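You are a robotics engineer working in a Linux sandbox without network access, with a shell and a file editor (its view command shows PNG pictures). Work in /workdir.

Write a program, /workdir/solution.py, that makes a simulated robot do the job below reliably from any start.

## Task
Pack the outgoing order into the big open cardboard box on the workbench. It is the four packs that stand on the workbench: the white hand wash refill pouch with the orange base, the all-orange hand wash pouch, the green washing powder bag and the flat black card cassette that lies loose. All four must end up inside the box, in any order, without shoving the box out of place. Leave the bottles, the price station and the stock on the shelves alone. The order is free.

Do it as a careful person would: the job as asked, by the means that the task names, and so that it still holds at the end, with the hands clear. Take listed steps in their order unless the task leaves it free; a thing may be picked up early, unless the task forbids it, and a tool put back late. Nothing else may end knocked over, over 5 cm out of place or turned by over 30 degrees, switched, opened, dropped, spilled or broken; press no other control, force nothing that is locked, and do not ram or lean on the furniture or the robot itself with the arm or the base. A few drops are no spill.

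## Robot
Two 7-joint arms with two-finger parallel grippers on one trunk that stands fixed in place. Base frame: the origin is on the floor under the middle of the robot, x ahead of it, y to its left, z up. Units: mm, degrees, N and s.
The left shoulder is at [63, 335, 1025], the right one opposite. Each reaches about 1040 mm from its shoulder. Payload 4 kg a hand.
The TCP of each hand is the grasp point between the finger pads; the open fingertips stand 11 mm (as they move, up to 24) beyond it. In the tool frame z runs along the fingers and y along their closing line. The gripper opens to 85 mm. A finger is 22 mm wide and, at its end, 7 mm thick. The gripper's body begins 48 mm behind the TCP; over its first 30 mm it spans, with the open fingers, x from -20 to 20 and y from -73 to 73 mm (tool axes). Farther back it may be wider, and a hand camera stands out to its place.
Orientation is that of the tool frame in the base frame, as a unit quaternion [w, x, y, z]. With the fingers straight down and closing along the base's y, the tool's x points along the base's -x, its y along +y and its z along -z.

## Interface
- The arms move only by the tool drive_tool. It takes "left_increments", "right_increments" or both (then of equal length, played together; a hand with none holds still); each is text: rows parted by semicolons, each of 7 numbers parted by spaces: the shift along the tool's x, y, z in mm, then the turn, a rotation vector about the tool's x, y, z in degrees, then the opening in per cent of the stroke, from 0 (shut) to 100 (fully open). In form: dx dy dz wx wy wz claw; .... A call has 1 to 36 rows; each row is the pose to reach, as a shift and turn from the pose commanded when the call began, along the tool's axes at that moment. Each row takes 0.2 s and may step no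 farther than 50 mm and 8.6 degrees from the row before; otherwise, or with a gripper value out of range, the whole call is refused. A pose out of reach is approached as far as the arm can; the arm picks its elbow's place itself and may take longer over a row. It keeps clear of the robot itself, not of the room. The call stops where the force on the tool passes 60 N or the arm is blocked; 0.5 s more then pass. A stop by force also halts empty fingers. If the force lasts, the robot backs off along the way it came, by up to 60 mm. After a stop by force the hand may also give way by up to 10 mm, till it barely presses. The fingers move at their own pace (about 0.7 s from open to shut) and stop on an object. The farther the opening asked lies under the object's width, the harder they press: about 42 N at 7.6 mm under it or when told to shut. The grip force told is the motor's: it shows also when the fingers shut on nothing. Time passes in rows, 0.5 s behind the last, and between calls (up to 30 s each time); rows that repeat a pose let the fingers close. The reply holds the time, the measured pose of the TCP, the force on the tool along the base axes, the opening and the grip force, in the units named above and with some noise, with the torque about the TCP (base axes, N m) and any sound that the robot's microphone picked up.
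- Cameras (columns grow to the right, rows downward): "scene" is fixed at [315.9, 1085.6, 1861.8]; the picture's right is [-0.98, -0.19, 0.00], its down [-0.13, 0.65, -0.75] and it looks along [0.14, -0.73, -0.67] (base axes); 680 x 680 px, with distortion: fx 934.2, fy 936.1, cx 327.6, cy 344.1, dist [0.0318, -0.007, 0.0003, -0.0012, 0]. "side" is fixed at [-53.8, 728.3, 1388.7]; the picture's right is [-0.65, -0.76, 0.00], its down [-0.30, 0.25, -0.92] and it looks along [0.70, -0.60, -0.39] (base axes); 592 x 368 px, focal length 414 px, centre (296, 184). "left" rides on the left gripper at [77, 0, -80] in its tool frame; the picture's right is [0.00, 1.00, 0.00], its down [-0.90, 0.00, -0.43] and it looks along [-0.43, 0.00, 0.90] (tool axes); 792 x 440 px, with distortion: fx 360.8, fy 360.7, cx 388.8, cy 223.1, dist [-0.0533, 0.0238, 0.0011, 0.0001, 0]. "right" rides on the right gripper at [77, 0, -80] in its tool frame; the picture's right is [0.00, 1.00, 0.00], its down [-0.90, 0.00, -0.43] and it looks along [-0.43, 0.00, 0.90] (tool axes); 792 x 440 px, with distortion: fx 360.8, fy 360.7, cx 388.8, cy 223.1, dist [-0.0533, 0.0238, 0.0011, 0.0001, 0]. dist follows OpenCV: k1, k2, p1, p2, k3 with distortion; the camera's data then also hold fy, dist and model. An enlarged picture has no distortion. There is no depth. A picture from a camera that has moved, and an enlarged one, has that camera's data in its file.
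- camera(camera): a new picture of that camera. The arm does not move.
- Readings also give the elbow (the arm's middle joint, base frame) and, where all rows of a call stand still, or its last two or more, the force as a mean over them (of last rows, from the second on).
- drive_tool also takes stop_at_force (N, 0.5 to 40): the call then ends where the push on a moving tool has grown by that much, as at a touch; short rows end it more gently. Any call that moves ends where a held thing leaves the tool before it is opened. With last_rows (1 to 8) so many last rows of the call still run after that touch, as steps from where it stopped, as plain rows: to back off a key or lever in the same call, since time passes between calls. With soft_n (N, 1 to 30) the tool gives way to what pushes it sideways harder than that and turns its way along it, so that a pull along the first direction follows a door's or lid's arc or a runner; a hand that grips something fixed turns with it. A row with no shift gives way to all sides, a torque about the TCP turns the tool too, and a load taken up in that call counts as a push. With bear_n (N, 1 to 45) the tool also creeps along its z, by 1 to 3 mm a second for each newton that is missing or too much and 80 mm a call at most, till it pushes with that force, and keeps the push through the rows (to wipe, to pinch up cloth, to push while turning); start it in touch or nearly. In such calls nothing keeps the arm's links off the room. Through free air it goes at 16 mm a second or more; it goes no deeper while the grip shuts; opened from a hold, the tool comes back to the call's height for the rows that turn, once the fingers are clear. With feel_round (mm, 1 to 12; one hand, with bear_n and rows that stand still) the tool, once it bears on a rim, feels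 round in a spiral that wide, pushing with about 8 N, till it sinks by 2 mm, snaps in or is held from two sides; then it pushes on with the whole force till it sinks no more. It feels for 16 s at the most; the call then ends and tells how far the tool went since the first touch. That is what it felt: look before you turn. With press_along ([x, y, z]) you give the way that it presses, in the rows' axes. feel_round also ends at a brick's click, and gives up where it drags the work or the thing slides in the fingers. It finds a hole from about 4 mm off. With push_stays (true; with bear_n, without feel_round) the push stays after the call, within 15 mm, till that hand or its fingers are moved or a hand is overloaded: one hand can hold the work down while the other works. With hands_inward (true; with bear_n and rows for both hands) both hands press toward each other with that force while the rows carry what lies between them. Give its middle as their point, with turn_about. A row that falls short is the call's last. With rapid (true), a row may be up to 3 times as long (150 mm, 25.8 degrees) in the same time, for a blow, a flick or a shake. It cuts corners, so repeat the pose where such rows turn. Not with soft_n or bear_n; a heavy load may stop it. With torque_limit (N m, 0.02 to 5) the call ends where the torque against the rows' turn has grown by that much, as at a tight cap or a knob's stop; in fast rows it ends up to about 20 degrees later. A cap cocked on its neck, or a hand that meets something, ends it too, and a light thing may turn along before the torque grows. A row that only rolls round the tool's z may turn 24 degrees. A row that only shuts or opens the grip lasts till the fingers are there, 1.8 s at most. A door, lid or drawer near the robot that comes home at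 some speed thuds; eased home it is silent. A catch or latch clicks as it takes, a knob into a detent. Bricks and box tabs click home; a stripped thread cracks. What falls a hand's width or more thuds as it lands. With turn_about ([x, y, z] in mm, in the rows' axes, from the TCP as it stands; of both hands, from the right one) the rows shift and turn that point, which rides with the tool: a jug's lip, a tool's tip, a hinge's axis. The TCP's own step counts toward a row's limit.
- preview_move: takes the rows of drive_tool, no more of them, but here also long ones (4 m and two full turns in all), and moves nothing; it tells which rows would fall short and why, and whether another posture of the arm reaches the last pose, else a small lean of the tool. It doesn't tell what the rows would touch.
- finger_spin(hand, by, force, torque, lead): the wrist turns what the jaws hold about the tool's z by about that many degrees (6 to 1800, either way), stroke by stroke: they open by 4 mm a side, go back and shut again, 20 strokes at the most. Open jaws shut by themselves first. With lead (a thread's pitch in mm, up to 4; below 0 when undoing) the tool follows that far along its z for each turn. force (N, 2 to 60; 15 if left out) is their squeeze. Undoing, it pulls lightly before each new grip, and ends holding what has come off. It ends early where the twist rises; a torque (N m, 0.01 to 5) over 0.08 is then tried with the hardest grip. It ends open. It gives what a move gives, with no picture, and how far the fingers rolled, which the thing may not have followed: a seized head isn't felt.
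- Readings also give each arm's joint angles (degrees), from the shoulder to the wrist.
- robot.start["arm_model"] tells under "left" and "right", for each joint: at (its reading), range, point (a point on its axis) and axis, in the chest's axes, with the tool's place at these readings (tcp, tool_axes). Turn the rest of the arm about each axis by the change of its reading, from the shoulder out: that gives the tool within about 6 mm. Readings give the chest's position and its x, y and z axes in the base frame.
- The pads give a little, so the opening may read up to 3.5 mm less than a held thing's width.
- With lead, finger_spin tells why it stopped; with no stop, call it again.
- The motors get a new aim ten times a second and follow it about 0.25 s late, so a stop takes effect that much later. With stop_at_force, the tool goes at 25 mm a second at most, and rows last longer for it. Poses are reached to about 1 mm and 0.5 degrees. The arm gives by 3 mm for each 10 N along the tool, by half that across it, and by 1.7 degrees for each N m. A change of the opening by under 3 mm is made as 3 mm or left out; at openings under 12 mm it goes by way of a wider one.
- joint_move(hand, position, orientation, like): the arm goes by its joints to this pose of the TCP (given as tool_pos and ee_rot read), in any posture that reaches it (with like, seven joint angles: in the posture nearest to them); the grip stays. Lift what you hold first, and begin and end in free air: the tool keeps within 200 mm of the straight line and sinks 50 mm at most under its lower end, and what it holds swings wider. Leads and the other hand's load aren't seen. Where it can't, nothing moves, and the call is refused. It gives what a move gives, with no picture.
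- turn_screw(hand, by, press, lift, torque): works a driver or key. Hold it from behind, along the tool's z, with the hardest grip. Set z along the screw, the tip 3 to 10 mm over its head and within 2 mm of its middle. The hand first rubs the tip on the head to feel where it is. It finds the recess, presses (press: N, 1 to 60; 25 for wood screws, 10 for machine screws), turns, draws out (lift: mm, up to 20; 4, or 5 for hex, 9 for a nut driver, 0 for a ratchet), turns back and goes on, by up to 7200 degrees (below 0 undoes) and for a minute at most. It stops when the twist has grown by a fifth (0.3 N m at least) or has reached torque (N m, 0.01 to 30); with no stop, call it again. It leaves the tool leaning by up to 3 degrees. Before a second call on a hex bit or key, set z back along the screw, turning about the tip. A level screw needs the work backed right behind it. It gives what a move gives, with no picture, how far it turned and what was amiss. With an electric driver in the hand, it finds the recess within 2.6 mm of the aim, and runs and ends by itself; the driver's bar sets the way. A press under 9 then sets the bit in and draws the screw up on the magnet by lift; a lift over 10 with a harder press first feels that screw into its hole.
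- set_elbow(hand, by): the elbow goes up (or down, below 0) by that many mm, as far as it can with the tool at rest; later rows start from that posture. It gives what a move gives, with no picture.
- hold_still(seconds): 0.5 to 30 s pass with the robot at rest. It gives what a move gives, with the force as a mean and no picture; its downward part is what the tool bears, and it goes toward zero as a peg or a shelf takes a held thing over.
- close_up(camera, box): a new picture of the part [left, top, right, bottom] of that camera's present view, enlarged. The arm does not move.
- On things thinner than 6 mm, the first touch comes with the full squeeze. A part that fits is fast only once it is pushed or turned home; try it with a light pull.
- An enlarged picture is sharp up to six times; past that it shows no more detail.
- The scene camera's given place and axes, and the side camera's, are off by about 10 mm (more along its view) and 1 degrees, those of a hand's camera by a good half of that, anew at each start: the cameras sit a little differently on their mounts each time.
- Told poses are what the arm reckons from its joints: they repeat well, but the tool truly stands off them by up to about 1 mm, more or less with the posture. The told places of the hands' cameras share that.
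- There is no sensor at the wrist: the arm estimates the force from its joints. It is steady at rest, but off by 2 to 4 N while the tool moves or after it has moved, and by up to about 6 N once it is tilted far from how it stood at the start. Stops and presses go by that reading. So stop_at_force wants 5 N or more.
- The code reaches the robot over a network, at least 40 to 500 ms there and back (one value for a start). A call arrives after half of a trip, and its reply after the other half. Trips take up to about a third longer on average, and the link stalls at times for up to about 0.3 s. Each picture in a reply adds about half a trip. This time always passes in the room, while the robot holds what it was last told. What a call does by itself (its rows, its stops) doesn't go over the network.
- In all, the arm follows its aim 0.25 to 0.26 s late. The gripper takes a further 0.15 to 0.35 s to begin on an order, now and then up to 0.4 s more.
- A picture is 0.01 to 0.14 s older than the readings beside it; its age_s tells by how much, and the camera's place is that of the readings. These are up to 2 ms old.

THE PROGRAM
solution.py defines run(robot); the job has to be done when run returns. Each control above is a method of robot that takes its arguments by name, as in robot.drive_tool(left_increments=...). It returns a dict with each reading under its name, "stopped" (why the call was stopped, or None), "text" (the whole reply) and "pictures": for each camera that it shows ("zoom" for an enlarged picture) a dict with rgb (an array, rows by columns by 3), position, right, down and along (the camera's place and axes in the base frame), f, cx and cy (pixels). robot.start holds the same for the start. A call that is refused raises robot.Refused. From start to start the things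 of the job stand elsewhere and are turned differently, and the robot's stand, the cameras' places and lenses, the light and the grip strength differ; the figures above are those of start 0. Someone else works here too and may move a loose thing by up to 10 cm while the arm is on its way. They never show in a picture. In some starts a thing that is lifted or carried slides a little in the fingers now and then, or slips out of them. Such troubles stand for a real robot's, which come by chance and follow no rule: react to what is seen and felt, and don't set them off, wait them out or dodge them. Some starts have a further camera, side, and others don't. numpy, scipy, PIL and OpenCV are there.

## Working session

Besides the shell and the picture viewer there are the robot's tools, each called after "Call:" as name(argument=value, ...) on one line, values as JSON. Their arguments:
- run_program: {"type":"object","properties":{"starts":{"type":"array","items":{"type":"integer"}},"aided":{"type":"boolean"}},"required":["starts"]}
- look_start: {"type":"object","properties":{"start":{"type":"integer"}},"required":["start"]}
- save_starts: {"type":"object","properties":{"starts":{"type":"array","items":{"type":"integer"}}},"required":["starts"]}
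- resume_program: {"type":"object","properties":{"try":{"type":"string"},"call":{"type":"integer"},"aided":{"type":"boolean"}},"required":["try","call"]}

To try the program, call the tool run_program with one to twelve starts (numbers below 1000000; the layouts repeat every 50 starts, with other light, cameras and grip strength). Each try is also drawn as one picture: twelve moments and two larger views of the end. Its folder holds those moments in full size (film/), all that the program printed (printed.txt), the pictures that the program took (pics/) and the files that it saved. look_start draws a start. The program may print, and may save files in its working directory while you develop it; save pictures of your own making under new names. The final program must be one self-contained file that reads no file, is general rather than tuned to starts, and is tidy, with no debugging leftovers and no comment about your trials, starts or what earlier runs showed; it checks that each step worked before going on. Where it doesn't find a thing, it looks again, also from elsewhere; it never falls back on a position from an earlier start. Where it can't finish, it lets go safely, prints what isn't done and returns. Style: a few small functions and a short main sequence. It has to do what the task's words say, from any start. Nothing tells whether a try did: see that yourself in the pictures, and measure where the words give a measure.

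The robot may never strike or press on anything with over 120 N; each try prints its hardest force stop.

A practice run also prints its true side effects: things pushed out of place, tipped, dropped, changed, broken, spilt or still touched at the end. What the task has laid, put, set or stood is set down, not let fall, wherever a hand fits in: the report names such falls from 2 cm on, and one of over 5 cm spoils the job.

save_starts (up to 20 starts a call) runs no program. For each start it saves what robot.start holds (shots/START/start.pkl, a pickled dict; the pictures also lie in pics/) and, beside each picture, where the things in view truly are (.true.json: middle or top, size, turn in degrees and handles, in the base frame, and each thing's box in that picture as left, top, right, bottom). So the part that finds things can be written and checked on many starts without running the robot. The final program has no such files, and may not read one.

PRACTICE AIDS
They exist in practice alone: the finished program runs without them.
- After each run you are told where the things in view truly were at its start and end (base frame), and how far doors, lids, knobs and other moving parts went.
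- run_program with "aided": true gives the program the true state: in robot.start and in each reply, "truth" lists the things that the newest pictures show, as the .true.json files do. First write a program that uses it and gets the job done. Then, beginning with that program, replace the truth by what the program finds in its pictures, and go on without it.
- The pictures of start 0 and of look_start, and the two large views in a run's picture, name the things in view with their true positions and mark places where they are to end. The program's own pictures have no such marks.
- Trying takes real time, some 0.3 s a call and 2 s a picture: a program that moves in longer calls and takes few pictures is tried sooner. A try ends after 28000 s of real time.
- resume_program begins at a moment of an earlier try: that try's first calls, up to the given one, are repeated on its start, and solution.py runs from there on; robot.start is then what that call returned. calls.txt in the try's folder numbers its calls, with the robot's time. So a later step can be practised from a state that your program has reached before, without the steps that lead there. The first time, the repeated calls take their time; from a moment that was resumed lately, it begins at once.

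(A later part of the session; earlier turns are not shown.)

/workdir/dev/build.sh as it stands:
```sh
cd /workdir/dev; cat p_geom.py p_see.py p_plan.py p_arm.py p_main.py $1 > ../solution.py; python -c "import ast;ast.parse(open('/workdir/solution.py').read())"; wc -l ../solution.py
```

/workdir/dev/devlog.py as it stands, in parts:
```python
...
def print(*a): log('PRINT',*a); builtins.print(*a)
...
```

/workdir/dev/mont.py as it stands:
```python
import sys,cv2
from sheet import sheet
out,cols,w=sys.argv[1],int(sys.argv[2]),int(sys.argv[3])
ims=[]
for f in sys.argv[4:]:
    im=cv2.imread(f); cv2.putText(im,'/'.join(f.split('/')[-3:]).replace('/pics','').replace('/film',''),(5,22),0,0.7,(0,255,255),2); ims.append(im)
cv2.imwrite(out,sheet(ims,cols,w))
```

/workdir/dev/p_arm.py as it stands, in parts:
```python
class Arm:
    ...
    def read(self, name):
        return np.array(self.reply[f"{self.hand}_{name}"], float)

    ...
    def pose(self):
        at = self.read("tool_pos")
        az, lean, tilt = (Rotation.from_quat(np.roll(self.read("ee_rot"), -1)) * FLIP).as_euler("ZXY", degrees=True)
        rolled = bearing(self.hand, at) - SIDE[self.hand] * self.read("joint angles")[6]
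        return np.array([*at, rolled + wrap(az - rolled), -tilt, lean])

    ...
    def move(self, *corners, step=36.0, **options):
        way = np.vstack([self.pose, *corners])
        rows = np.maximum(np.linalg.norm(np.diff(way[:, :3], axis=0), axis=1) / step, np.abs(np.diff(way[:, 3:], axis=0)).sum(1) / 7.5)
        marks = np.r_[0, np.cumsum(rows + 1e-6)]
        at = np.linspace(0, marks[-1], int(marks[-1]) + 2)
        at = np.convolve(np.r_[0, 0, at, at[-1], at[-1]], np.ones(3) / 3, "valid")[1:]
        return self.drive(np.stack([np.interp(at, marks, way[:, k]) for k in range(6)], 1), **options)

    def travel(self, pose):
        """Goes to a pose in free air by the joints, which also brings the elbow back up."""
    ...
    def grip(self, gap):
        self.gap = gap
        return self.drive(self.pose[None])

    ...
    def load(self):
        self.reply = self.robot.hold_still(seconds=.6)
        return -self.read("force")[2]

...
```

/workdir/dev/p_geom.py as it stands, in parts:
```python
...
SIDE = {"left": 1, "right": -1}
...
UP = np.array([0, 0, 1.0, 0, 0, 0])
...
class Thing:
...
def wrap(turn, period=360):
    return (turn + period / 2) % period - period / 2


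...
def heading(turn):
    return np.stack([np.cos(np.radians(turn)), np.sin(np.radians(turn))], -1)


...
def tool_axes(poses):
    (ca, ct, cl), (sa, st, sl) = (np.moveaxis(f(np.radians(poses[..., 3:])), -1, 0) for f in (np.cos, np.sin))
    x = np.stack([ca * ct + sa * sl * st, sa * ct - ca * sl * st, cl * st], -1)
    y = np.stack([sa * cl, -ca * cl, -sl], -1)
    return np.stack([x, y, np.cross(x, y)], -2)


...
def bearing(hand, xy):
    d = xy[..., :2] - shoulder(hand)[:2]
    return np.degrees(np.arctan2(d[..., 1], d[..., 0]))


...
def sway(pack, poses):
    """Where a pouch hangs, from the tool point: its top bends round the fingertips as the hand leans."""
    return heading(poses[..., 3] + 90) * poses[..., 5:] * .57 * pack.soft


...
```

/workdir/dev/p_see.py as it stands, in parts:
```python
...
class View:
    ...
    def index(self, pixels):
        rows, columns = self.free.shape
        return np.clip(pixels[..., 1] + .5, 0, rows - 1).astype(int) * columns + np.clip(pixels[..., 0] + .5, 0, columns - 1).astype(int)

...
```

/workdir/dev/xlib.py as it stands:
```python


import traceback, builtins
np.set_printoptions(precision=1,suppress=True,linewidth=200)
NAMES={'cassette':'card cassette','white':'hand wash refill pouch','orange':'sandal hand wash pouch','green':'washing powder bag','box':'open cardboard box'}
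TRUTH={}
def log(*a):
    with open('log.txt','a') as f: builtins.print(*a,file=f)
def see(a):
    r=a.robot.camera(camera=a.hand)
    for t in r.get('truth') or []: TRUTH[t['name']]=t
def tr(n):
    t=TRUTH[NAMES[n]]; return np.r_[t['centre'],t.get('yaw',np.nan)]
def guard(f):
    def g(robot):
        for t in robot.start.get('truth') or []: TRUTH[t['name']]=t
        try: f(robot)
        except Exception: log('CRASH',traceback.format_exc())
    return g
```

```bash
cd /workdir/dev; sh build.sh devlog.py; R=$(ls -d ../runs/048*); cat $R/log.txt; ls $R/pics | grep png | tr '\n' ' '; python mont.py out/v2.png 3 520 $(ls $R/pics/*scene.png | tail -5 | sed -n '1p;3p;5p') $(ls $R/pics/*left.png | tail -5 | sed -n '1p;3p;5p')
```

```text
832 ../solution.py
[ 745.    65.4 1209.7    7.    28.4  -14.6] uvz [  4.9  -9.1 -78.7] [852.  48. 880. 145.] 5.6 [  1.8  -1.7 -10.4]
[ 744.2   64.5 1163.2    6.9   26.7  -13.5] uvz [ -2.2  -8.3 -83.2] [852.  48. 880. 145.] 4.1 [ 3.  -0.9 -9. ]
[ 741.9   62.2 1116.7    6.7   25.1  -12.8] uvz [ -1.7  -7.  -82.7] [852.  48. 880. 145.] 3.6 [  1.7  -1.1 -10.5]
[ 741.8   61.1 1070.6    7.2   23.   -11.7] uvz [ -1.4  -5.  -83.6] [852.  48. 880. 145.] 5.2 [ 1.6 -1.1 -8.3]
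[ 740.    60.1 1024.9    6.6   21.7  -10.6] uvz [ -4.3  -2.6 -86.9] [852.  48. 880. 145.] 1.5 [ 1.8  0.7 -7.7]
113_left.png 114_scene.png 116_left.png 117_scene.png 119_left.png 120_scene.png 122_left.png 123_scene.png 125_left.png 126_scene.png 
```

View /workdir/dev/out/v2.png

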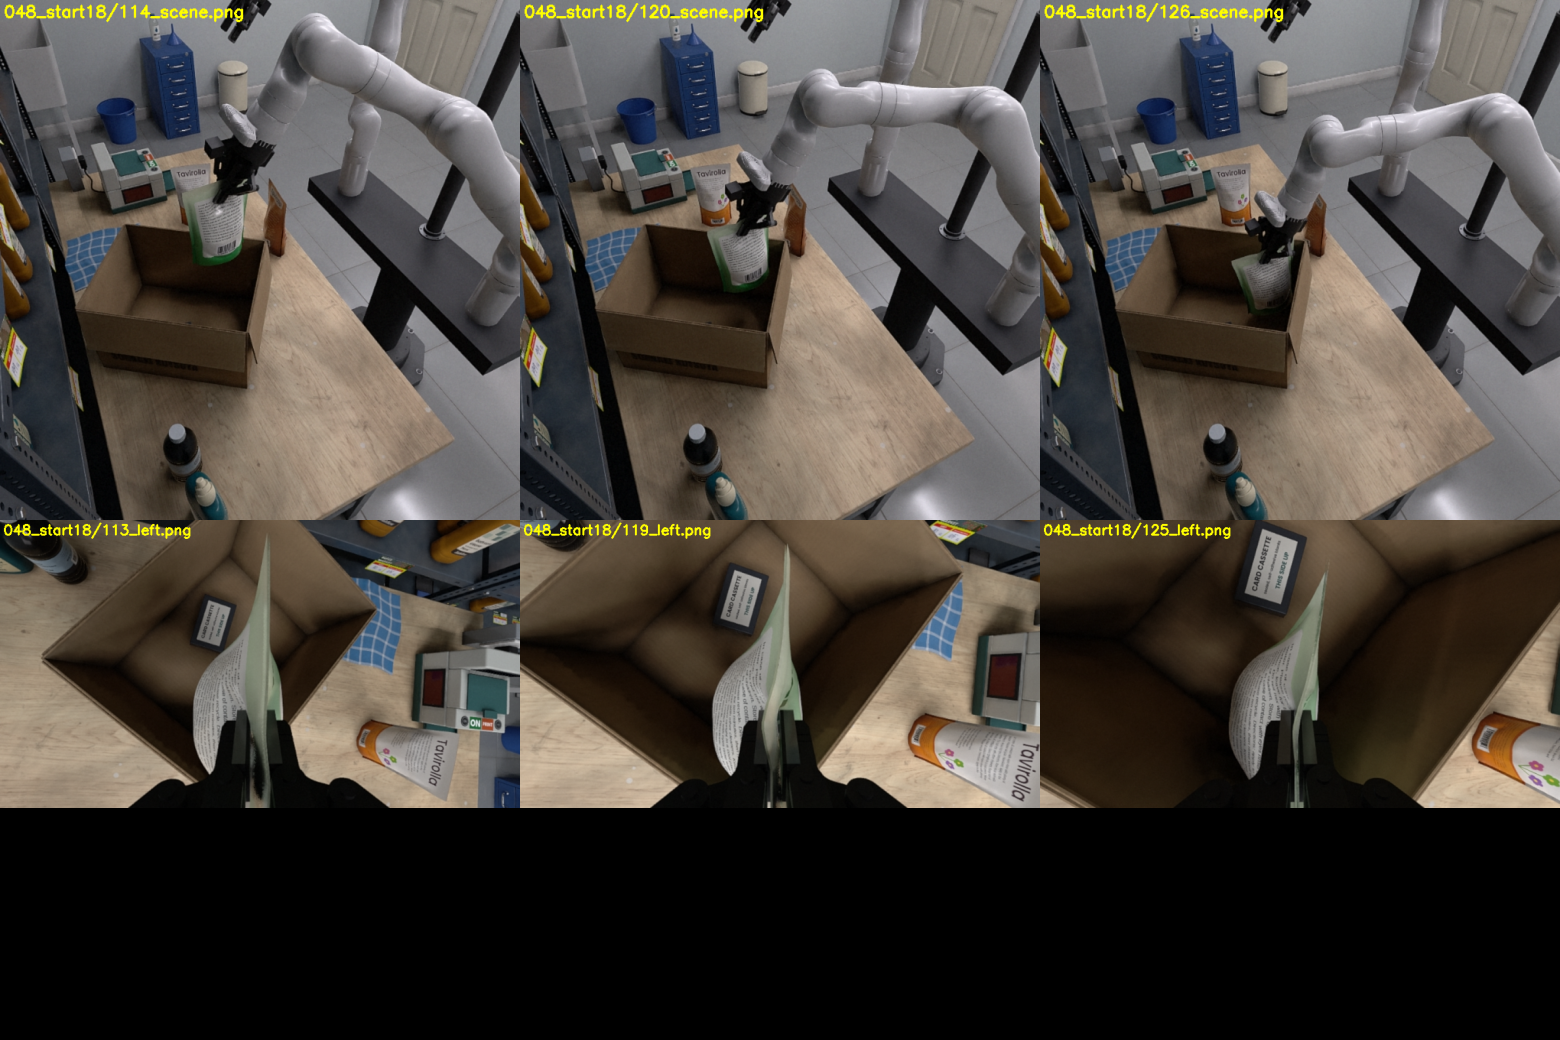

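```bash
cd /workdir/dev; grep -n " 39[0-9]\.\| 40[0-9]\." ../runs/045_start8/calls.txt; cat > x5.py <<'E'
@guard
def run(robot):
    a=Arm(robot,'right'); a.gap=45
    def note(tag):
        see(a); robot.close_up(camera='right',box=[200,150,592,440]); p=a.pose; c=tr('orange')
        log(tag,p,'c',c[:3],tr('box'),a.read('width'),a.read('force'))
    note('open'); s=a.pose
    for k in (6,12,20,30): a.move(s+k*UP,step=6); note(k)
    a.grip(85); note('85')
E
cat p_geom.py p_see.py p_plan.py p_arm.py xlib.py x5.py > ../solution.py
```

```text
118:118 397.8 s drive_tool
119:119 399.1 s drive_tool
120:120 400.5 s drive_tool
121:121 401.8 s hold_still
122:122 403.7 s drive_tool
123:123 405.0 s hold_still
124:124 406.9 s drive_tool
125:125 408.1 s drive_tool
126:126 409.3 s drive_tool
```

Call:
resume_program(try="045_start8", call=119, aided=true)

```text
start 8: the program ran to its end; ended at 410 s after 17 calls; force stops 0; side effects: none; picture: runs/049_start8/film.png
truly, at the start (base frame, mm): card cassette middle [442.0, 297.0, 775.0], turned 110.0 degrees; open cardboard box middle [869.0, 80.0, 880.0], turned -97.0 degrees; sandal hand wash pouch middle [482.0, -403.0, 872.0], turned 117.0 degrees; washing powder bag middle [646.0, 460.0, 870.0], turned -68.0 degrees; hand wash refill pouch middle [577.0, -217.0, 872.0], turned 58.0 degrees
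truly, at the end (base frame, mm): card cassette middle [938.0, 102.0, 781.0], turned 148.0 degrees; open cardboard box middle [869.0, 80.0, 880.0], turned -97.0 degrees; sandal hand wash pouch middle [829.0, 47.0, 877.0]; washing powder bag middle [852.0, 213.0, 875.0]; hand wash refill pouch middle [802.0, -38.0, 877.0]; bottle cap middle [920.0, 370.0, 942.0], turned -110.0 degrees; disinfectant price card middle [1096.0, -57.0, 1183.0], turned -90.0 degrees; disinfectant bottle middle [920.0, 370.0, 853.0], turned -110.0 degrees; floor cleaner price card middle [1097.0, 253.0, 1183.0], turned -90.0 degrees; bottle cap middle [1212.0, 39.0, 1026.0], turned -90.0 degrees; small toilet cleaner bottle middle [1212.0, 34.0, 927.0], turned -90.0 degrees; bathroom cleaner bottle middle [1188.0, -162.0, 952.0], turned -84.0 degrees; bottle cap middle [1208.0, 223.0, 1026.0], turned -84.0 degrees; bottle cap middle [1188.0, -162.0, 1073.0], turned -84.0 degrees; small toilet cleaner bottle middle [1208.0, 218.0, 927.0], turned -84.0 degrees; bottle cap middle [909.0, 486.0, 970.0], turned -80.0 degrees
truly, parts that move: price station power key slides from 0 (shut) to 2 (open) mm: -0 at the start, -0 to -0 on the way, -0 at the end; left workbench drawer slides from 0 (shut) to 475 (open) mm: 0 at the start, 0 to 0 on the way, 0 at the end; middle workbench drawer slides from 0 (shut) to 475 (open) mm: 0 at the start, 0 to 0 on the way, 0 at the end; right workbench drawer slides from 0 (shut) to 475 (open) mm: 0 at the start, 0 to 0 on the way, 0 at the end; price station lid turns from 0 (shut) to 92 (open) degrees: -0 at the start, -0 to -0 on the way, -0 at the end; price station print key slides from 0 (shut) to 2 (open) mm: -0 at the start, -0 to -0 on the way, -0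 at the end
```

```bash
cd /workdir/dev; sh build.sh devlog.py; R=$(ls -d ../runs/049*); cat $R/log.txt; python mont.py out/v2.png 3 560 $(ls $R/pics/*zoom*.png | tail -6)
```

```text
832 ../solution.py
open [817.7  45.3 965.5 -22.7  22.7  36.5] c [811.  63. 879.] [869.  80. 880. -97.] 44.5 [-0.4  0.2 -1.3]
6 [817.5  45.6 970.6 -22.9  22.6  36.4] c [811.  63. 882.] [869.  80. 880. -97.] 44.5 [-0.9 -0.8 -4.5]
12 [818.4  44.5 977.6 -22.9  22.5  36.5] c [830.  48. 878.] [869.  80. 880. -97.] 44.5 [-1.4 -1.6 -2.6]
20 [817.1  45.  985.7 -22.3  22.8  36.6] c [829.  47. 877.] [869.  80. 880. -97.] 44.9 [ 0.2 -0.3  2.9]
30 [817.   45.8 995.6 -22.9  22.7  36.6] c [829.  47. 877.] [869.  80. 880. -97.] 44.9 [ 0.4 -0.7  1.6]
85 [816.9  45.7 995.6 -22.9  22.5  36.5] c [829.  47. 877.] [869.  80. 880. -97.] 84.8 [ 0.4 -0.8  1.5]
```

View /workdir/dev/out/v2.png

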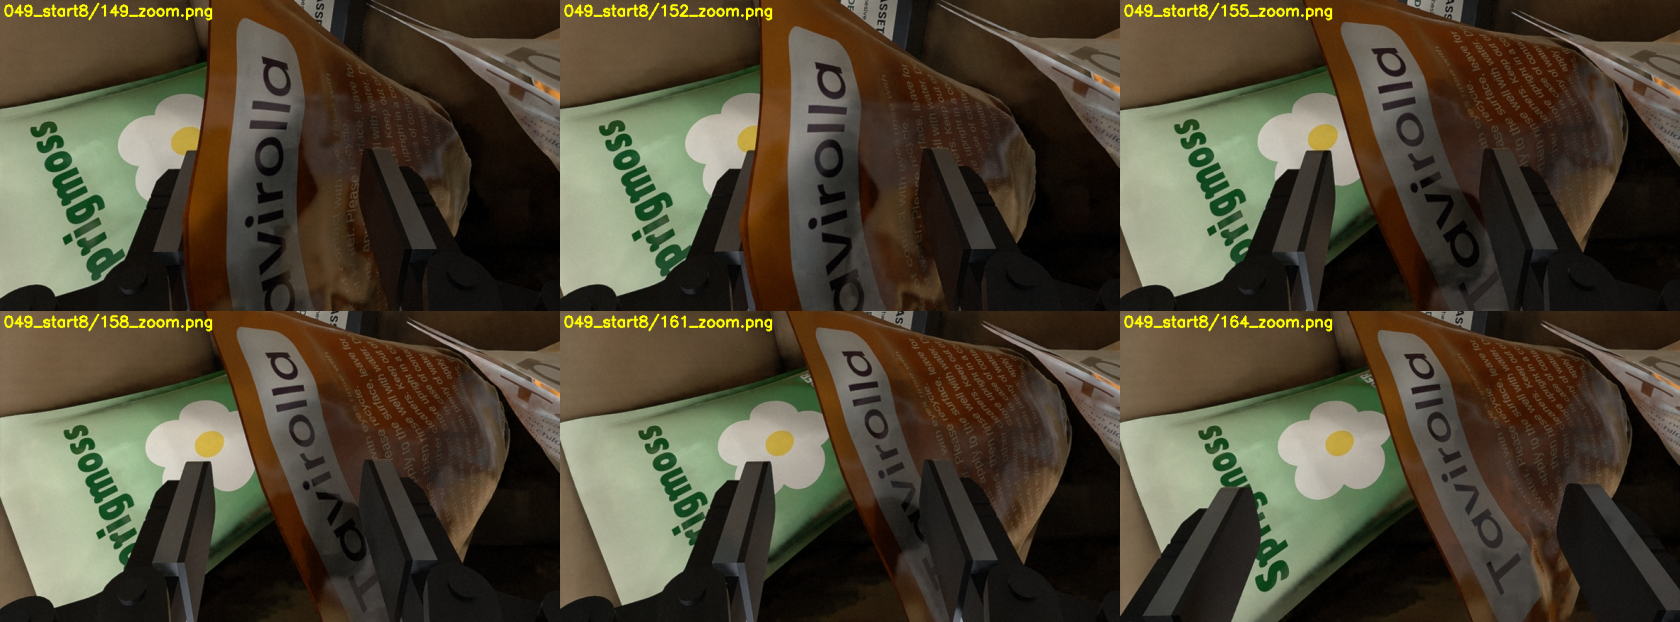

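```bash
cd /workdir/dev; cat > x6.py <<'E'
def series(robot,NAME,HAND,TOP,MID,N,rng):
    a=Arm(robot,HAND); a.reply=robot.hold_still(seconds=.5)
    a.travel(np.array([500,450,1320,10,38,0.])*a.mirror); see(a)
    def C():
        for t in a.reply.get('truth') or []: TRUTH[t['name']]=t
        return tr(NAME)[:3]
    g=tr(NAME)[[0,1,3]]; home=g.copy(); pk=Thing(NAME,(160,78,220))
    a.grip(0); log('STRENGTH',a.read('gripper_force')); a.grip(85)
    for cyc in range(N):
        tilt=rng.choice([10,22,35]); lean=rng.choice([0,20,35]); way=rng.choice(['up','axis']); gap=rng.choice([25,45]); c,n=heading(tilt); depth=min(47,52*c-20*n)
        out=bearing(HAND,g); az=out+wrap(g[2]-out,180)
        if cyc: az=g[2]
        G=np.r_[g[:2]+rng.uniform(-5,5)*heading(az)+rng.uniform(-3,3)*heading(az+90),TOP-depth,az,tilt,0]
        a.gap=60
        if cyc%5==0: a.travel(G+150*UP)
        a.move(G+85*UP,step=25); see(a); a.move(G,step=12)
        a.grip(0)
        D=G.copy(); D[3]=out-60*SIDE[HAND]; D[5]=lean*SIDE[HAND]; D[:2]=home[:2]-sway(pk,D)
        S=D+200*UP+[-40,0,0,0,rng.choice([0,6]),5*SIDE[HAND]]
        ok=a.move(G+50*UP,G+150*UP,S,step=25); ok=ok and a.move(S+[-30,0,0,20,0,0],S,step=15); over=a.load()
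        ok=ok and a.move(D+55*UP,step=25); near=a.load()
        sink=a.pose[2]-G[2]-(C()[2]-MID); w=a.read('width')
        head=['CYC',NAME,tilt,lean,way,gap,'w',w,'sink',round(sink),'over',over,'near',near]
        if not ok or sink>55:
            log(*head,'LOST',a.reply['stopped']); a.gap=60; a.move(G+150*UP); see(a)
        else:
            a.move(D-8*UP,step=8,stop_at_force=6); head+=['land',round(C()[2]-MID),a.load(),'at',round(a.pose[2]-G[2])]
            H=a.pose; a.grip(gap); head+=['open',a.load()]
            back=np.r_[-tool_axes(H)[2],0,0,0] if way=='axis' else UP
            tried=[]; heads=['dip','axdip','wide','regrip','slide','rock','high']
            for k in range(10):
                a.move(H+back*15/back[2],step=6); lift=C()[2]-MID; F=a.load()
                tried.append(f'{lift:.0f}/{F}')
                if lift<3:
                    a.move(H+back*40/back[2],step=10); lift=C()[2]-MID; F=a.load(); tried.append(f'far{lift:.0f}/{F}')
                    if lift<3: break
                what=rng.choice(heads); tried.append(what); a.move(H,step=8)
                ax=tool_axes(H)
                if what=='dip': a.move(H-14*UP,H,step=6)
                if what=='axdip': a.move(H+np.r_[14*ax[2],0,0,0],H,step=6)
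                if what=='wide': a.grip(80); a.grip(gap)
                if what=='regrip': a.grip(0); a.grip(gap)
                if what=='slide': d=np.r_[12*heading(H[3]),0,0,0,0]; a.move(H+d,H-d,H,step=6)
                if what=='rock': d=np.array([0,0,0,0,14,0]); a.move(H+d,H-d,H)
                if what=='high': a.move(H+back*24/back[2],step=6); a.move(H+back*24/back[2]+[0,0,0,8,0,0],H+back*24/back[2]-[0,0,0,8,0,0],H,step=6)
            log(*head,'SNAG' if len(tried)>2 else 'FREE',*tried)
            if lift>=3: return
            a.move(D+120*UP); see(a)
        if abs(tr(NAME)[2]-MID)>6: log('FELL',tr(NAME)); break
        g[:2]=tr(NAME)[:2]; g[2]=D[3]
    a.gap=85; a.travel(np.array([500,450,1320,10,38,0.])*a.mirror)
@guard
def run(robot):
    rng=np.random.default_rng(int(abs(robot.start['left_tool_pos'][0]*10))+SEED)
    series(robot,'green','left',980,870,12,rng)
    series(robot,'orange','right',985,872,12,rng)
SEED=0
E
cat p_geom.py p_see.py p_plan.py p_arm.py xlib.py x6.py > ../solution.py
```

```text
(no output)
```

Call:
run_program(starts=[0,5,8,22,30], aided=true)

```text
start 0: the program ran to its end; ended at 826 s after 416 calls; force stops 0; side effects: handwash is still touched; powder was dropped, not set down; washing powder bag was let fall 8 cm into its place; picture: runs/050_start0/film.png
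truly, at the start (base frame, mm): card cassette middle [554.0, 319.0, 775.0], turned -165.0 degrees; open cardboard box middle [716.0, 21.0, 880.0], turned 78.0 degrees; sandal hand wash pouch middle [514.0, -434.0, 872.0], turned -136.0 degrees; washing powder bag middle [611.0, 484.0, 870.0], turned 58.0 degrees; hand wash refill pouch middle [768.0, -329.0, 872.0], turned -101.0 degrees
truly, at the end (base frame, mm): card cassette middle [552.0, 312.0, 775.0], turned -160.0 degrees; open cardboard box middle [716.0, 21.0, 880.0], turned 78.0 degrees; sandal hand wash pouch middle [509.0, -428.0, 870.0]; washing powder bag middle [546.0, 455.0, 788.0]; hand wash refill pouch middle [768.0, -329.0, 872.0], turned -101.0 degrees; price station power key middle [802.0, -560.0, 886.0], slid to -0.0 (shut 0.0, open 2.0); right workbench drawer middle [682.0, -535.0, 638.0], slid to 0.0 (shut 0.0, open 475.0); price station print key middle [802.0, -680.0, 886.0], slid to -0.0 (shut 0.0, open 2.0); price station lid middle [870.0, -620.0, 897.0], turned to -0.0 degrees (shut 0.0, open 92.0); price station middle [843.0, -619.0, 852.0], turned -90.0 degrees
truly, parts that move: left workbench drawer slides from 0 (shut) to 475 (open) mm: 0 at the start, 0 to 0 on the way, 0 at the end; price station power key slides from 0 (shut) to 2 (open) mm: -0 at the start, -0 to -0 on the way, -0 at the end; price station print key slides from 0 (shut) to 2 (open) mm: -0 at the start, -0 to -0 on the way, -0 at the end; price station lid turns from 0 (shut) to 92 (open) degrees: -0 at the start, -0 to -0 on the way, -0 at the end; right workbench drawer slides from 0 (shut) to 475 (open) mm: 0 at the start, 0 to 0 on the way, 0 at the end; middle workbench drawer slides from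 0 (shut) to 475 (open) mm: 0 at the start, 0 to 0 on the way, 0 at the end

start 5: the program ran to its end; ended at 541 s after 305 calls; force stops 0; side effects: powder was dropped, not set down; washing powder bag was let fall 19 cm into its place; picture: runs/050_start5/film.png
truly, at the start (base frame, mm): card cassette middle [446.0, 403.0, 775.0], turned 53.0 degrees; open cardboard box middle [810.0, 41.0, 880.0], turned 145.0 degrees; sandal hand wash pouch middle [481.0, -309.0, 872.0], turned 143.0 degrees; washing powder bag middle [620.0, 498.0, 870.0], turned 95.0 degrees; hand wash refill pouch middle [751.0, -395.0, 872.0], turned 75.0 degrees
truly, at the end (base frame, mm): card cassette middle [446.0, 403.0, 775.0], turned 53.0 degrees; open cardboard box middle [810.0, 41.0, 880.0], turned 145.0 degrees; sandal hand wash pouch middle [468.0, -318.0, 871.0]; washing powder bag middle [573.0, 524.0, 865.0]; hand wash refill pouch middle [751.0, -395.0, 872.0], turned 75.0 degrees
truly, parts that move: price station power key slides from 0 (shut) to 2 (open) mm: -0 at the start, -0 to -0 on the way, -0 at the end; price station lid turns from 0 (shut) to 92 (open) degrees: -0 at the start, -0 to -0 on the way, -0 at the end; price station print key slides from 0 (shut) to 2 (open) mm: -0 at the start, -0 to -0 on the way, -0 at the end

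start 8: the program ran to its end; ended at 370 s after 192 calls; force stops 0; side effects: powder is still touched; handwash was dropped, not set down; sandal hand wash pouch was let fall 11 cm into its place; picture: runs/050_start8/film.png
truly, at the start (base frame, mm): card cassette middle [442.0, 297.0, 775.0], turned 110.0 degrees; open cardboard box middle [869.0, 80.0, 880.0], turned -97.0 degrees; sandal hand wash pouch middle [482.0, -403.0, 872.0], turned 117.0 degrees; washing powder bag middle [646.0, 460.0, 870.0], turned -68.0 degrees; hand wash refill pouch middle [577.0, -217.0, 872.0], turned 58.0 degrees
truly, at the end (base frame, mm): card cassette middle [442.0, 297.0, 775.0], turned 110.0 degrees; open cardboard box middle [869.0, 80.0, 880.0], turned -97.0 degrees; sandal hand wash pouch middle [551.0, -333.0, 783.0]; washing powder bag middle [498.0, 487.0, 1206.0]; hand wash refill pouch middle [577.0, -217.0, 872.0], turned 58.0 degrees
truly, parts that move: left workbench drawer slides from 0 (shut) to 475 (open) mm: 0 at the start, 0 to 0 on the way, 0 at the end; price station power key slides from 0 (shut) to 2 (open) mm: -0 at the start, -0 to -0 on the way, -0 at the end; price station lid turns from 0 (shut) to 92 (open) degrees: -0 at the start, -0 to -0 on the way, -0 at the end; price station print key slides from 0 (shut) to 2 (open) mm: -0 at the start, -0 to -0 on the way, -0 at the end; right workbench drawer slides from 0 (shut) to 475 (open) mm: 0 at the start, 0 to 0 on the way, 0 at the end; middle workbench drawer slides from 0 (shut) to 475 (open) mm: 0 at the start, 0 to 0 on the way, 0 at the end

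start 22: the program ran to its end; ended at 942 s after 533 calls; force stops 0; side effects: none; picture: runs/050_start22/film.png
truly, at the start (base frame, mm): card cassette middle [556.0, 370.0, 775.0], turned 96.0 degrees; open cardboard box middle [863.0, 28.0, 880.0], turned 29.0 degrees; sandal hand wash pouch middle [561.0, -553.0, 872.0], turned 69.0 degrees; washing powder bag middle [698.0, 508.0, 870.0], turned -37.0 degrees; hand wash refill pouch middle [707.0, -329.0, 872.0], turned 124.0 degrees
truly, at the end (base frame, mm): card cassette middle [556.0, 370.0, 775.0], turned 96.0 degrees; open cardboard box middle [863.0, 28.0, 880.0], turned 29.0 degrees; sandal hand wash pouch middle [550.0, -536.0, 871.0]; washing powder bag middle [703.0, 516.0, 869.0]; hand wash refill pouch middle [707.0, -329.0, 872.0], turned 124.0 degrees
truly, parts that move: left workbench drawer slides from 0 (shut) to 475 (open) mm: 0 at the start, 0 to 0 on the way, 0 at the end; price station power key slides from 0 (shut) to 2 (open) mm: -0 at the start, -0 to -0 on the way, -0 at the end; price station print key slides from 0 (shut) to 2 (open) mm: -0 at the start, -0 to -0 on the way, -0 at the end; price station lid turns from 0 (shut) to 92 (open) degrees: -0 at the start, -0 to -0 on the way, -0 at the end

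start 30: the program ran to its end; ended at 954 s after 506 calls; force stops 0; side effects: powder is still touched; picture: runs/050_start30/film.png
truly, at the start (base frame, mm): card cassette middle [471.0, 119.0, 775.0], turned -102.0 degrees; open cardboard box middle [858.0, -36.0, 880.0], turned 10.0 degrees; sandal hand wash pouch middle [538.0, -545.0, 872.0], turned 133.0 degrees; washing powder bag middle [704.0, 283.0, 870.0], turned -77.0 degrees; hand wash refill pouch middle [780.0, -465.0, 872.0], turned 8.0 degrees
truly, at the end (base frame, mm): card cassette middle [471.0, 119.0, 775.0], turned -102.0 degrees; open cardboard box middle [858.0, -36.0, 880.0], turned 10.0 degrees; sandal hand wash pouch middle [537.0, -536.0, 871.0]; washing powder bag middle [695.0, 271.0, 869.0]; hand wash refill pouch middle [780.0, -465.0, 872.0], turned 8.0 degrees; bottle cap middle [970.0, 320.0, 942.0], turned -110.0 degrees; disinfectant bottle middle [970.0, 320.0, 853.0], turned -110.0 degrees; bottle cap middle [959.0, 436.0, 970.0], turned -80.0 degrees; toilet cleaner bottle middle [960.0, 430.0, 861.0], turned -80.0 degrees
truly, parts that move: left workbench drawer slides from 0 (shut) to 475 (open) mm: 0 at the start, 0 to 0 on the way, 0 at the end; price station power key slides from 0 (shut) to 2 (open) mm: -0 at the start, -0 to -0 on the way, -0 at the end; price station print key slides from 0 (shut) to 2 (open) mm: -0 at the start, -0 to -0 on the way, -0 at the end; price station lid turns from 0 (shut) to 92 (open) degrees: -0 at the start, -0 to -0 on the way, -0 at the end
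```

```bash
cd /workdir/dev; sh build.sh devlog.py; cat > cy2.py <<'E'
import sys,glob,numpy as np
R=[]
for run in sys.argv[1:]:
  for d in sorted(glob.glob(f'/workdir/runs/{run}_*')):
    for l in open(d+'/log.txt'):
        t=l.split()
        if t[0]=='CYC':
            if 'FREE' in t or 'SNAG' in t:
                k=t.index('FREE' if 'FREE' in t else 'SNAG'); f=lambda n,i=1:float(t[t.index(n)+i])
                R.append(dict(name=t[1],tilt=t[2],lean=t[3],way=t[4],gap=t[5],w=f('w'),sink=f('sink'),over=f('over'),near=f('near'),land=f('land'),landF=f('land',2),open=f('open'),snag='SNAG' in t,F=float(t[k+1].split('/')[1])))
            if 'FREE' not in t: print(d[-7:],' '.join(t[1:])[:200])
        else: print(d[-7:],l.strip()[:150])
for key in('name','tilt','lean','way','gap'):
    print(key,[(v,sum(r[key]==v for r in R),sum(r[key]==v and r['snag'] for r in R),round(np.mean([r['sink'] for r in R if r[key]==v]))) for v in sorted({r[key] for r in R})])
for n in('green','orange'):
    Q=[r for r in R if r['name']==n and not r['snag']]
    for nm,fn in dict(land=lambda r:r['land'],near_land=lambda r:r['near']-r['landF'],over_near=lambda r:r['over']-r['near'],F=lambda r:r['F'],overF=lambda r:r['over']-r['F'],nearF=lambda r:r['near']-r['F'],F_open=lambda r:r['F']-r['open']).items(): print(n,nm,np.percentile([fn(r) for r in Q],[0,5,50,95,100]).round(1))
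E
python cy2.py 050
```

```text
832 ../solution.py
_start0 STRENGTH 34.0
_start0 green 35 20 up 25 w 1.6 sink 18 over 10.8 near 10.6 land -1 4.7 at 16 open 5.7 SNAG 9/10.8 axdip 12/9.6 wide 6/10.3 wide -1/-0.9 far-1/-1.9
_start0 green 22 35 up 25 w 1.6 sink 6 over 13.1 near 10.0 land 0 5.8 at 4 open 2.8 SNAG 7/11.1 regrip 9/10.5 dip 8/12.6 rock 3/10.2 high 0/-0.0 far9/12.1 wide -1/1.3 far-1/0.9
_start0 FELL [546. 455. 788.  nan]
_start0 STRENGTH 25.4
_start0 orange 22 20 up 25 w 1.6 sink 11 over 9.2 near 6.5 land -1 0.7 at 11 open 3.4 SNAG 1/3.7 far21/9.8 dip 1/5.5 far23/9.2 dip 0/5.2 far17/8.8 dip 0/4.2 far18/9.2 slide 0/2.4 far14/11.3 dip 1/6.3 far22/9.
start22 STRENGTH 19.4
start22 STRENGTH 18.9
start22 orange 10 20 up 45 w 2.7 sink 1 over 6.1 near 6.9 land 0 3.0 at 1 open -0.3 SNAG 0/0.2 far8/8.5 high 0/0.1 far0/0.9
start22 orange 22 20 up 25 w 2.7 sink 7 over 7.4 near 6.5 land 0 -0.4 at 8 open 3.1 SNAG 11/7.1 slide 13/7.9 regrip 0/-0.4 far0/0.2
start22 orange 10 35 up 25 w 2.3 sink -2 over 9.3 near 7.6 land 0 1.5 at -6 open -1.0 SNAG 0/1.6 far8/8.7 rock 0/2.8 far15/9.4 slide -1/1.8 far16/8.7 dip -1/2.0 far19/8.6 dip -1/1.7 far17/9.2 wide -1/1.5 far2
start22 orange 10 35 axis 45 w 1.5 sink -2 over 8.0 near 7.0 land -1 0.8 at -3 open -0.0 SNAG 2/6.7 far28/9.2 rock -1/0.5 far-1/1.3
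start30 STRENGTH 26.3
start30 green 10 0 up 25 w 1.6 sink 60 over -0.1 near 0.1 LOST None
start30 green 35 20 up 25 w 2.5 sink 14 over 9.1 near 9.5 land 0 2.9 at 16 open 3.6 SNAG 2/11.3 far31/10.6 rock 4/9.7 axdip 5/10.3 rock 5/10.7 dip 6/8.6 rock 3/10.6 slide 3/10.5 regrip 4/10.5 slide 4/9.1 slid
start30 STRENGTH 24.0
start30 orange 10 20 up 25 w 3.1 sink 0 over 7.2 near 7.6 land 1 2.3 at 0 open -0.9 SNAG 0/-0.1 far3/7.4 dip -1/0.2 far-1/-0.0
start30 orange 10 35 up 45 w 3.1 sink -1 over 8.2 near 7.5 land -1 2.6 at -3 open 0.3 SNAG 2/6.2 far8/8.5 rock -1/-1.7 far7/1.1 regrip 0/1.0 far-1/-0.2
_start5 STRENGTH 27.5
_start5 FELL [605. 501. 944.  nan]
_start5 STRENGTH 27.2
_start5 orange 22 35 up 25 w 1.9 sink 9 over 9.2 near 8.6 land 0 1.5 at 9 open -0.9 SNAG 1/3.6 far21/8.1 dip 1/4.1 far25/8.4 rock 0/2.8 far18/7.6 high 0/3.2 far-1/1.1
_start8 STRENGTH 23.1
_start8 green 10 20 axis 25 w 8.1 sink 6 over 9.9 near 10.6 land 0 5.2 at 6 open -1.8 SNAG -1/0.3 far4/10.4 high -2/-4.2 far4/9.7 dip -2/-2.9 far1/9.2
_start8 FELL [647. 452. 953.  nan]
_start8 STRENGTH 25.7
_start8 orange 10 35 axis 25 w 2.3 sink 2 over 7.6 near 7.3 LOST None
_start8 orange 10 0 axis 25 w 2.9 sink 2 over 7.7 near 7.7 LOST None
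_start8 orange 35 20 up 25 w 0.0 sink 84 over 6.6 near -2.6 LOST None
_start8 FELL [ 551. -333.  783.   nan]
name [('green', 35, 4, 12), ('orange', 48, 8, 8)]
tilt [('10', 25, 6, 5), ('22', 34, 4, 11), ('35', 24, 2, 13)]
lean [('0', 27, 0, 10), ('20', 32, 7, 12), ('35', 24, 5, 7)]
way [('axis', 36, 2, 9), ('up', 47, 10, 10)]
gap [('25', 46, 9, 9), ('45', 37, 3, 11)]
green land [-1.  -1.   0.   3.5  5. ]
green near_land [-0.3  3.5  5.3  8.2 11.9]
green over_near [-2.1 -1.3  0.3  1.5  2.5]
green F [-2.7 -2.2  0.1  5.9  8.3]
green overF [ 2.8  3.6  9.4 11.8 12.1]
green nearF [ 1.8  2.9  9.1 12.2 13. ]
green F_open [-1.5 -0.9  1.4  7.4  8.5]
orange land [-3. -2.  0.  1.  3.]
orange near_land [ 0.8  2.5  5.1  8.  11.4]
orange over_near [-3.1 -1.2  0.1  1.6  2.1]
orange F [-2.4 -1.4  0.8  2.6  8. ]
orange overF [ 0.8  4.5  7.6  9.5 10.1]
orange nearF [1.6 4.4 7.5 8.7 9. ]
orange F_open [-5.4 -1.8  0.6  4.2  6.7]
```

```bash
cd /workdir/dev; cat ../runs/050_*/log.txt | grep CYC | grep -v LOST | awk '$4>0' | sed 's/over.*open//' | sort -k5,6 -k4,4 | cut -d' ' -f2- | cut -c1-120 | grep -v "up 25"; echo; cat ../runs/050_*/log.txt | grep SNAG | sed 's/.*SNAG//' | cut -c1-330
```

```text
green 10 20 axis 25 w 5.2 sink 7  -3.4 FREE -1/1.3 far-2/-0.1
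green 10 20 axis 25 w 8.1 sink 6  -1.8 SNAG -1/0.3 far4/10.4 high -2/-4.2 far4/9.7 dip -2/-2.9 far1/9.2
green 22 20 axis 25 w 4.6 sink 13  -0.0 FREE -2/-1.5 far-1/-0.3
green 22 20 axis 25 w 5.3 sink 9  -1.6 FREE -1/-1.0 far-2/-1.2
orange 22 20 axis 25 w 1.5 sink 15  -1.3 FREE 1/4.5 far-1/-0.0
orange 22 20 axis 25 w 2.0 sink 13  -0.6 FREE 0/2.5 far-1/1.6
orange 22 20 axis 25 w 2.0 sink 23  -1.2 FREE -1/-1.6 far0/-1.1
green 10 35 axis 25 w 8.7 sink 5  -2.4 FREE 2/6.1 far-2/-0.4
green 22 35 axis 25 w 3.7 sink 6  -3.1 FREE -2/-1.6 far-1/0.2
orange 22 35 axis 25 w 3.0 sink -1  -1.9 FREE 0/-1.4 far-1/-1.4
orange 35 35 axis 25 w 1.6 sink 10  -0.8 FREE 1/0.9 far0/0.7
orange 35 35 axis 25 w 1.6 sink 9  -0.1 FREE -1/2.2 far-1/2.3
green 10 20 axis 45 w 1.6 sink 23  1.0 FREE -1/0.8 far-1/1.5
green 35 20 axis 45 w 1.5 sink 12  -0.9 FREE -1/-2.1 far-1/-2.2
orange 22 20 axis 45 w 1.6 sink 15  -0.7 FREE -1/0.7 far0/0.8
orange 35 20 axis 45 w 1.6 sink 10  -2.8 FREE -3/-2.4 far-3/-1.2
orange 35 20 axis 45 w 1.6 sink 21  -1.5 FREE 0/-1.3 far0/-1.5
green 10 35 axis 45 w 3.6 sink 3  -0.0 FREE -1/2.0 far-2/0.2
green 10 35 axis 45 w 6.5 sink 7  -1.6 FREE -2/-2.2 far-1/-0.2
green 10 35 axis 45 w 8.7 sink 4  -1.4 FREE -1/1.5 far-1/-2.2
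green 22 35 axis 45 w 2.4 sink 12  0.5 FREE 2/8.3 far-1/2.1
orange 10 35 axis 45 w 1.5 sink -2  -0.0 SNAG 2/6.7 far28/9.2 rock -1/0.5 far-1/1.3
orange 22 35 axis 45 w 1.9 sink 4  0.1 FREE -1/1.4 far-1/1.0
orange 22 35 axis 45 w 2.0 sink 6  -2.7 FREE 1/1.4 far0/-1.0
green 10 20 up 45 w 4.7 sink 8  -0.9 FREE -1/1.3 far-1/0.8
green 22 20 up 45 w 1.6 sink 17  -0.7 FREE -1/0.4 far-1/0.3
green 22 20 up 45 w 1.6 sink 18  -0.7 FREE -1/1.2 far-1/-0.1
green 35 20 up 45 w 1.2 sink 7  -0.8 FREE -1/-0.7 far-1/0.4
orange 10 20 up 45 w 2.7 sink 1  -0.3 SNAG 0/0.2 far8/8.5 high 0/0.1 far0/0.9
orange 22 20 up 45 w 1.6 sink 11  6.0 FREE -1/0.6 far-1/1.0
orange 35 20 up 45 w 1.6 sink 13  0.6 FREE -1/1.1 far-1/1.0
orange 35 20 up 45 w 1.6 sink 23  1.7 FREE -1/1.4 far-1/0.6
green 22 35 up 45 w 1.6 sink 14  -0.8 FREE -1/1.4 far-1/-0.1
green 35 35 up 45 w 1.5 sink 20  -1.8 FREE -1/-1.6 far-1/-1.6
orange 10 35 up 45 w 3.1 sink -1  0.3 SNAG 2/6.2 far8/8.5 rock -1/-1.7 far7/1.1 regrip 0/1.0 far-1/-0.2
orange 22 35 up 45 w 2.9 sink 7  1.9 FREE -1/0.1 far-1/0.9
orange 35 35 up 45 w 1.9 sink 9  0.7 FREE 0/1.3 far0/0.4

 9/10.8 axdip 12/9.6 wide 6/10.3 wide -1/-0.9 far-1/-1.9
 7/11.1 regrip 9/10.5 dip 8/12.6 rock 3/10.2 high 0/-0.0 far9/12.1 wide -1/1.3 far-1/0.9
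 1/3.7 far21/9.8 dip 1/5.5 far23/9.2 dip 0/5.2 far17/8.8 dip 0/4.2 far18/9.2 slide 0/2.4 far14/11.3 dip 1/6.3 far22/9.7 rock 1/5.0 far21/9.8 slide 0/4.6 far16/8.3 axdip 0/5.5 far18/8.3 wide 0/2.1 far17/9.0 regrip
 0/0.2 far8/8.5 high 0/0.1 far0/0.9
 11/7.1 slide 13/7.9 regrip 0/-0.4 far0/0.2
 0/1.6 far8/8.7 rock 0/2.8 far15/9.4 slide -1/1.8 far16/8.7 dip -1/2.0 far19/8.6 dip -1/1.7 far17/9.2 wide -1/1.5 far2/5.3
 2/6.7 far28/9.2 rock -1/0.5 far-1/1.3
 2/11.3 far31/10.6 rock 4/9.7 axdip 5/10.3 rock 5/10.7 dip 6/8.6 rock 3/10.6 slide 3/10.5 regrip 4/10.5 slide 4/9.1 slide 4/9.9 high
 0/-0.1 far3/7.4 dip -1/0.2 far-1/-0.0
 2/6.2 far8/8.5 rock -1/-1.7 far7/1.1 regrip 0/1.0 far-1/-0.2
 1/3.6 far21/8.1 dip 1/4.1 far25/8.4 rock 0/2.8 far18/7.6 high 0/3.2 far-1/1.1
 -1/0.3 far4/10.4 high -2/-4.2 far4/9.7 dip -2/-2.9 far1/9.2
```

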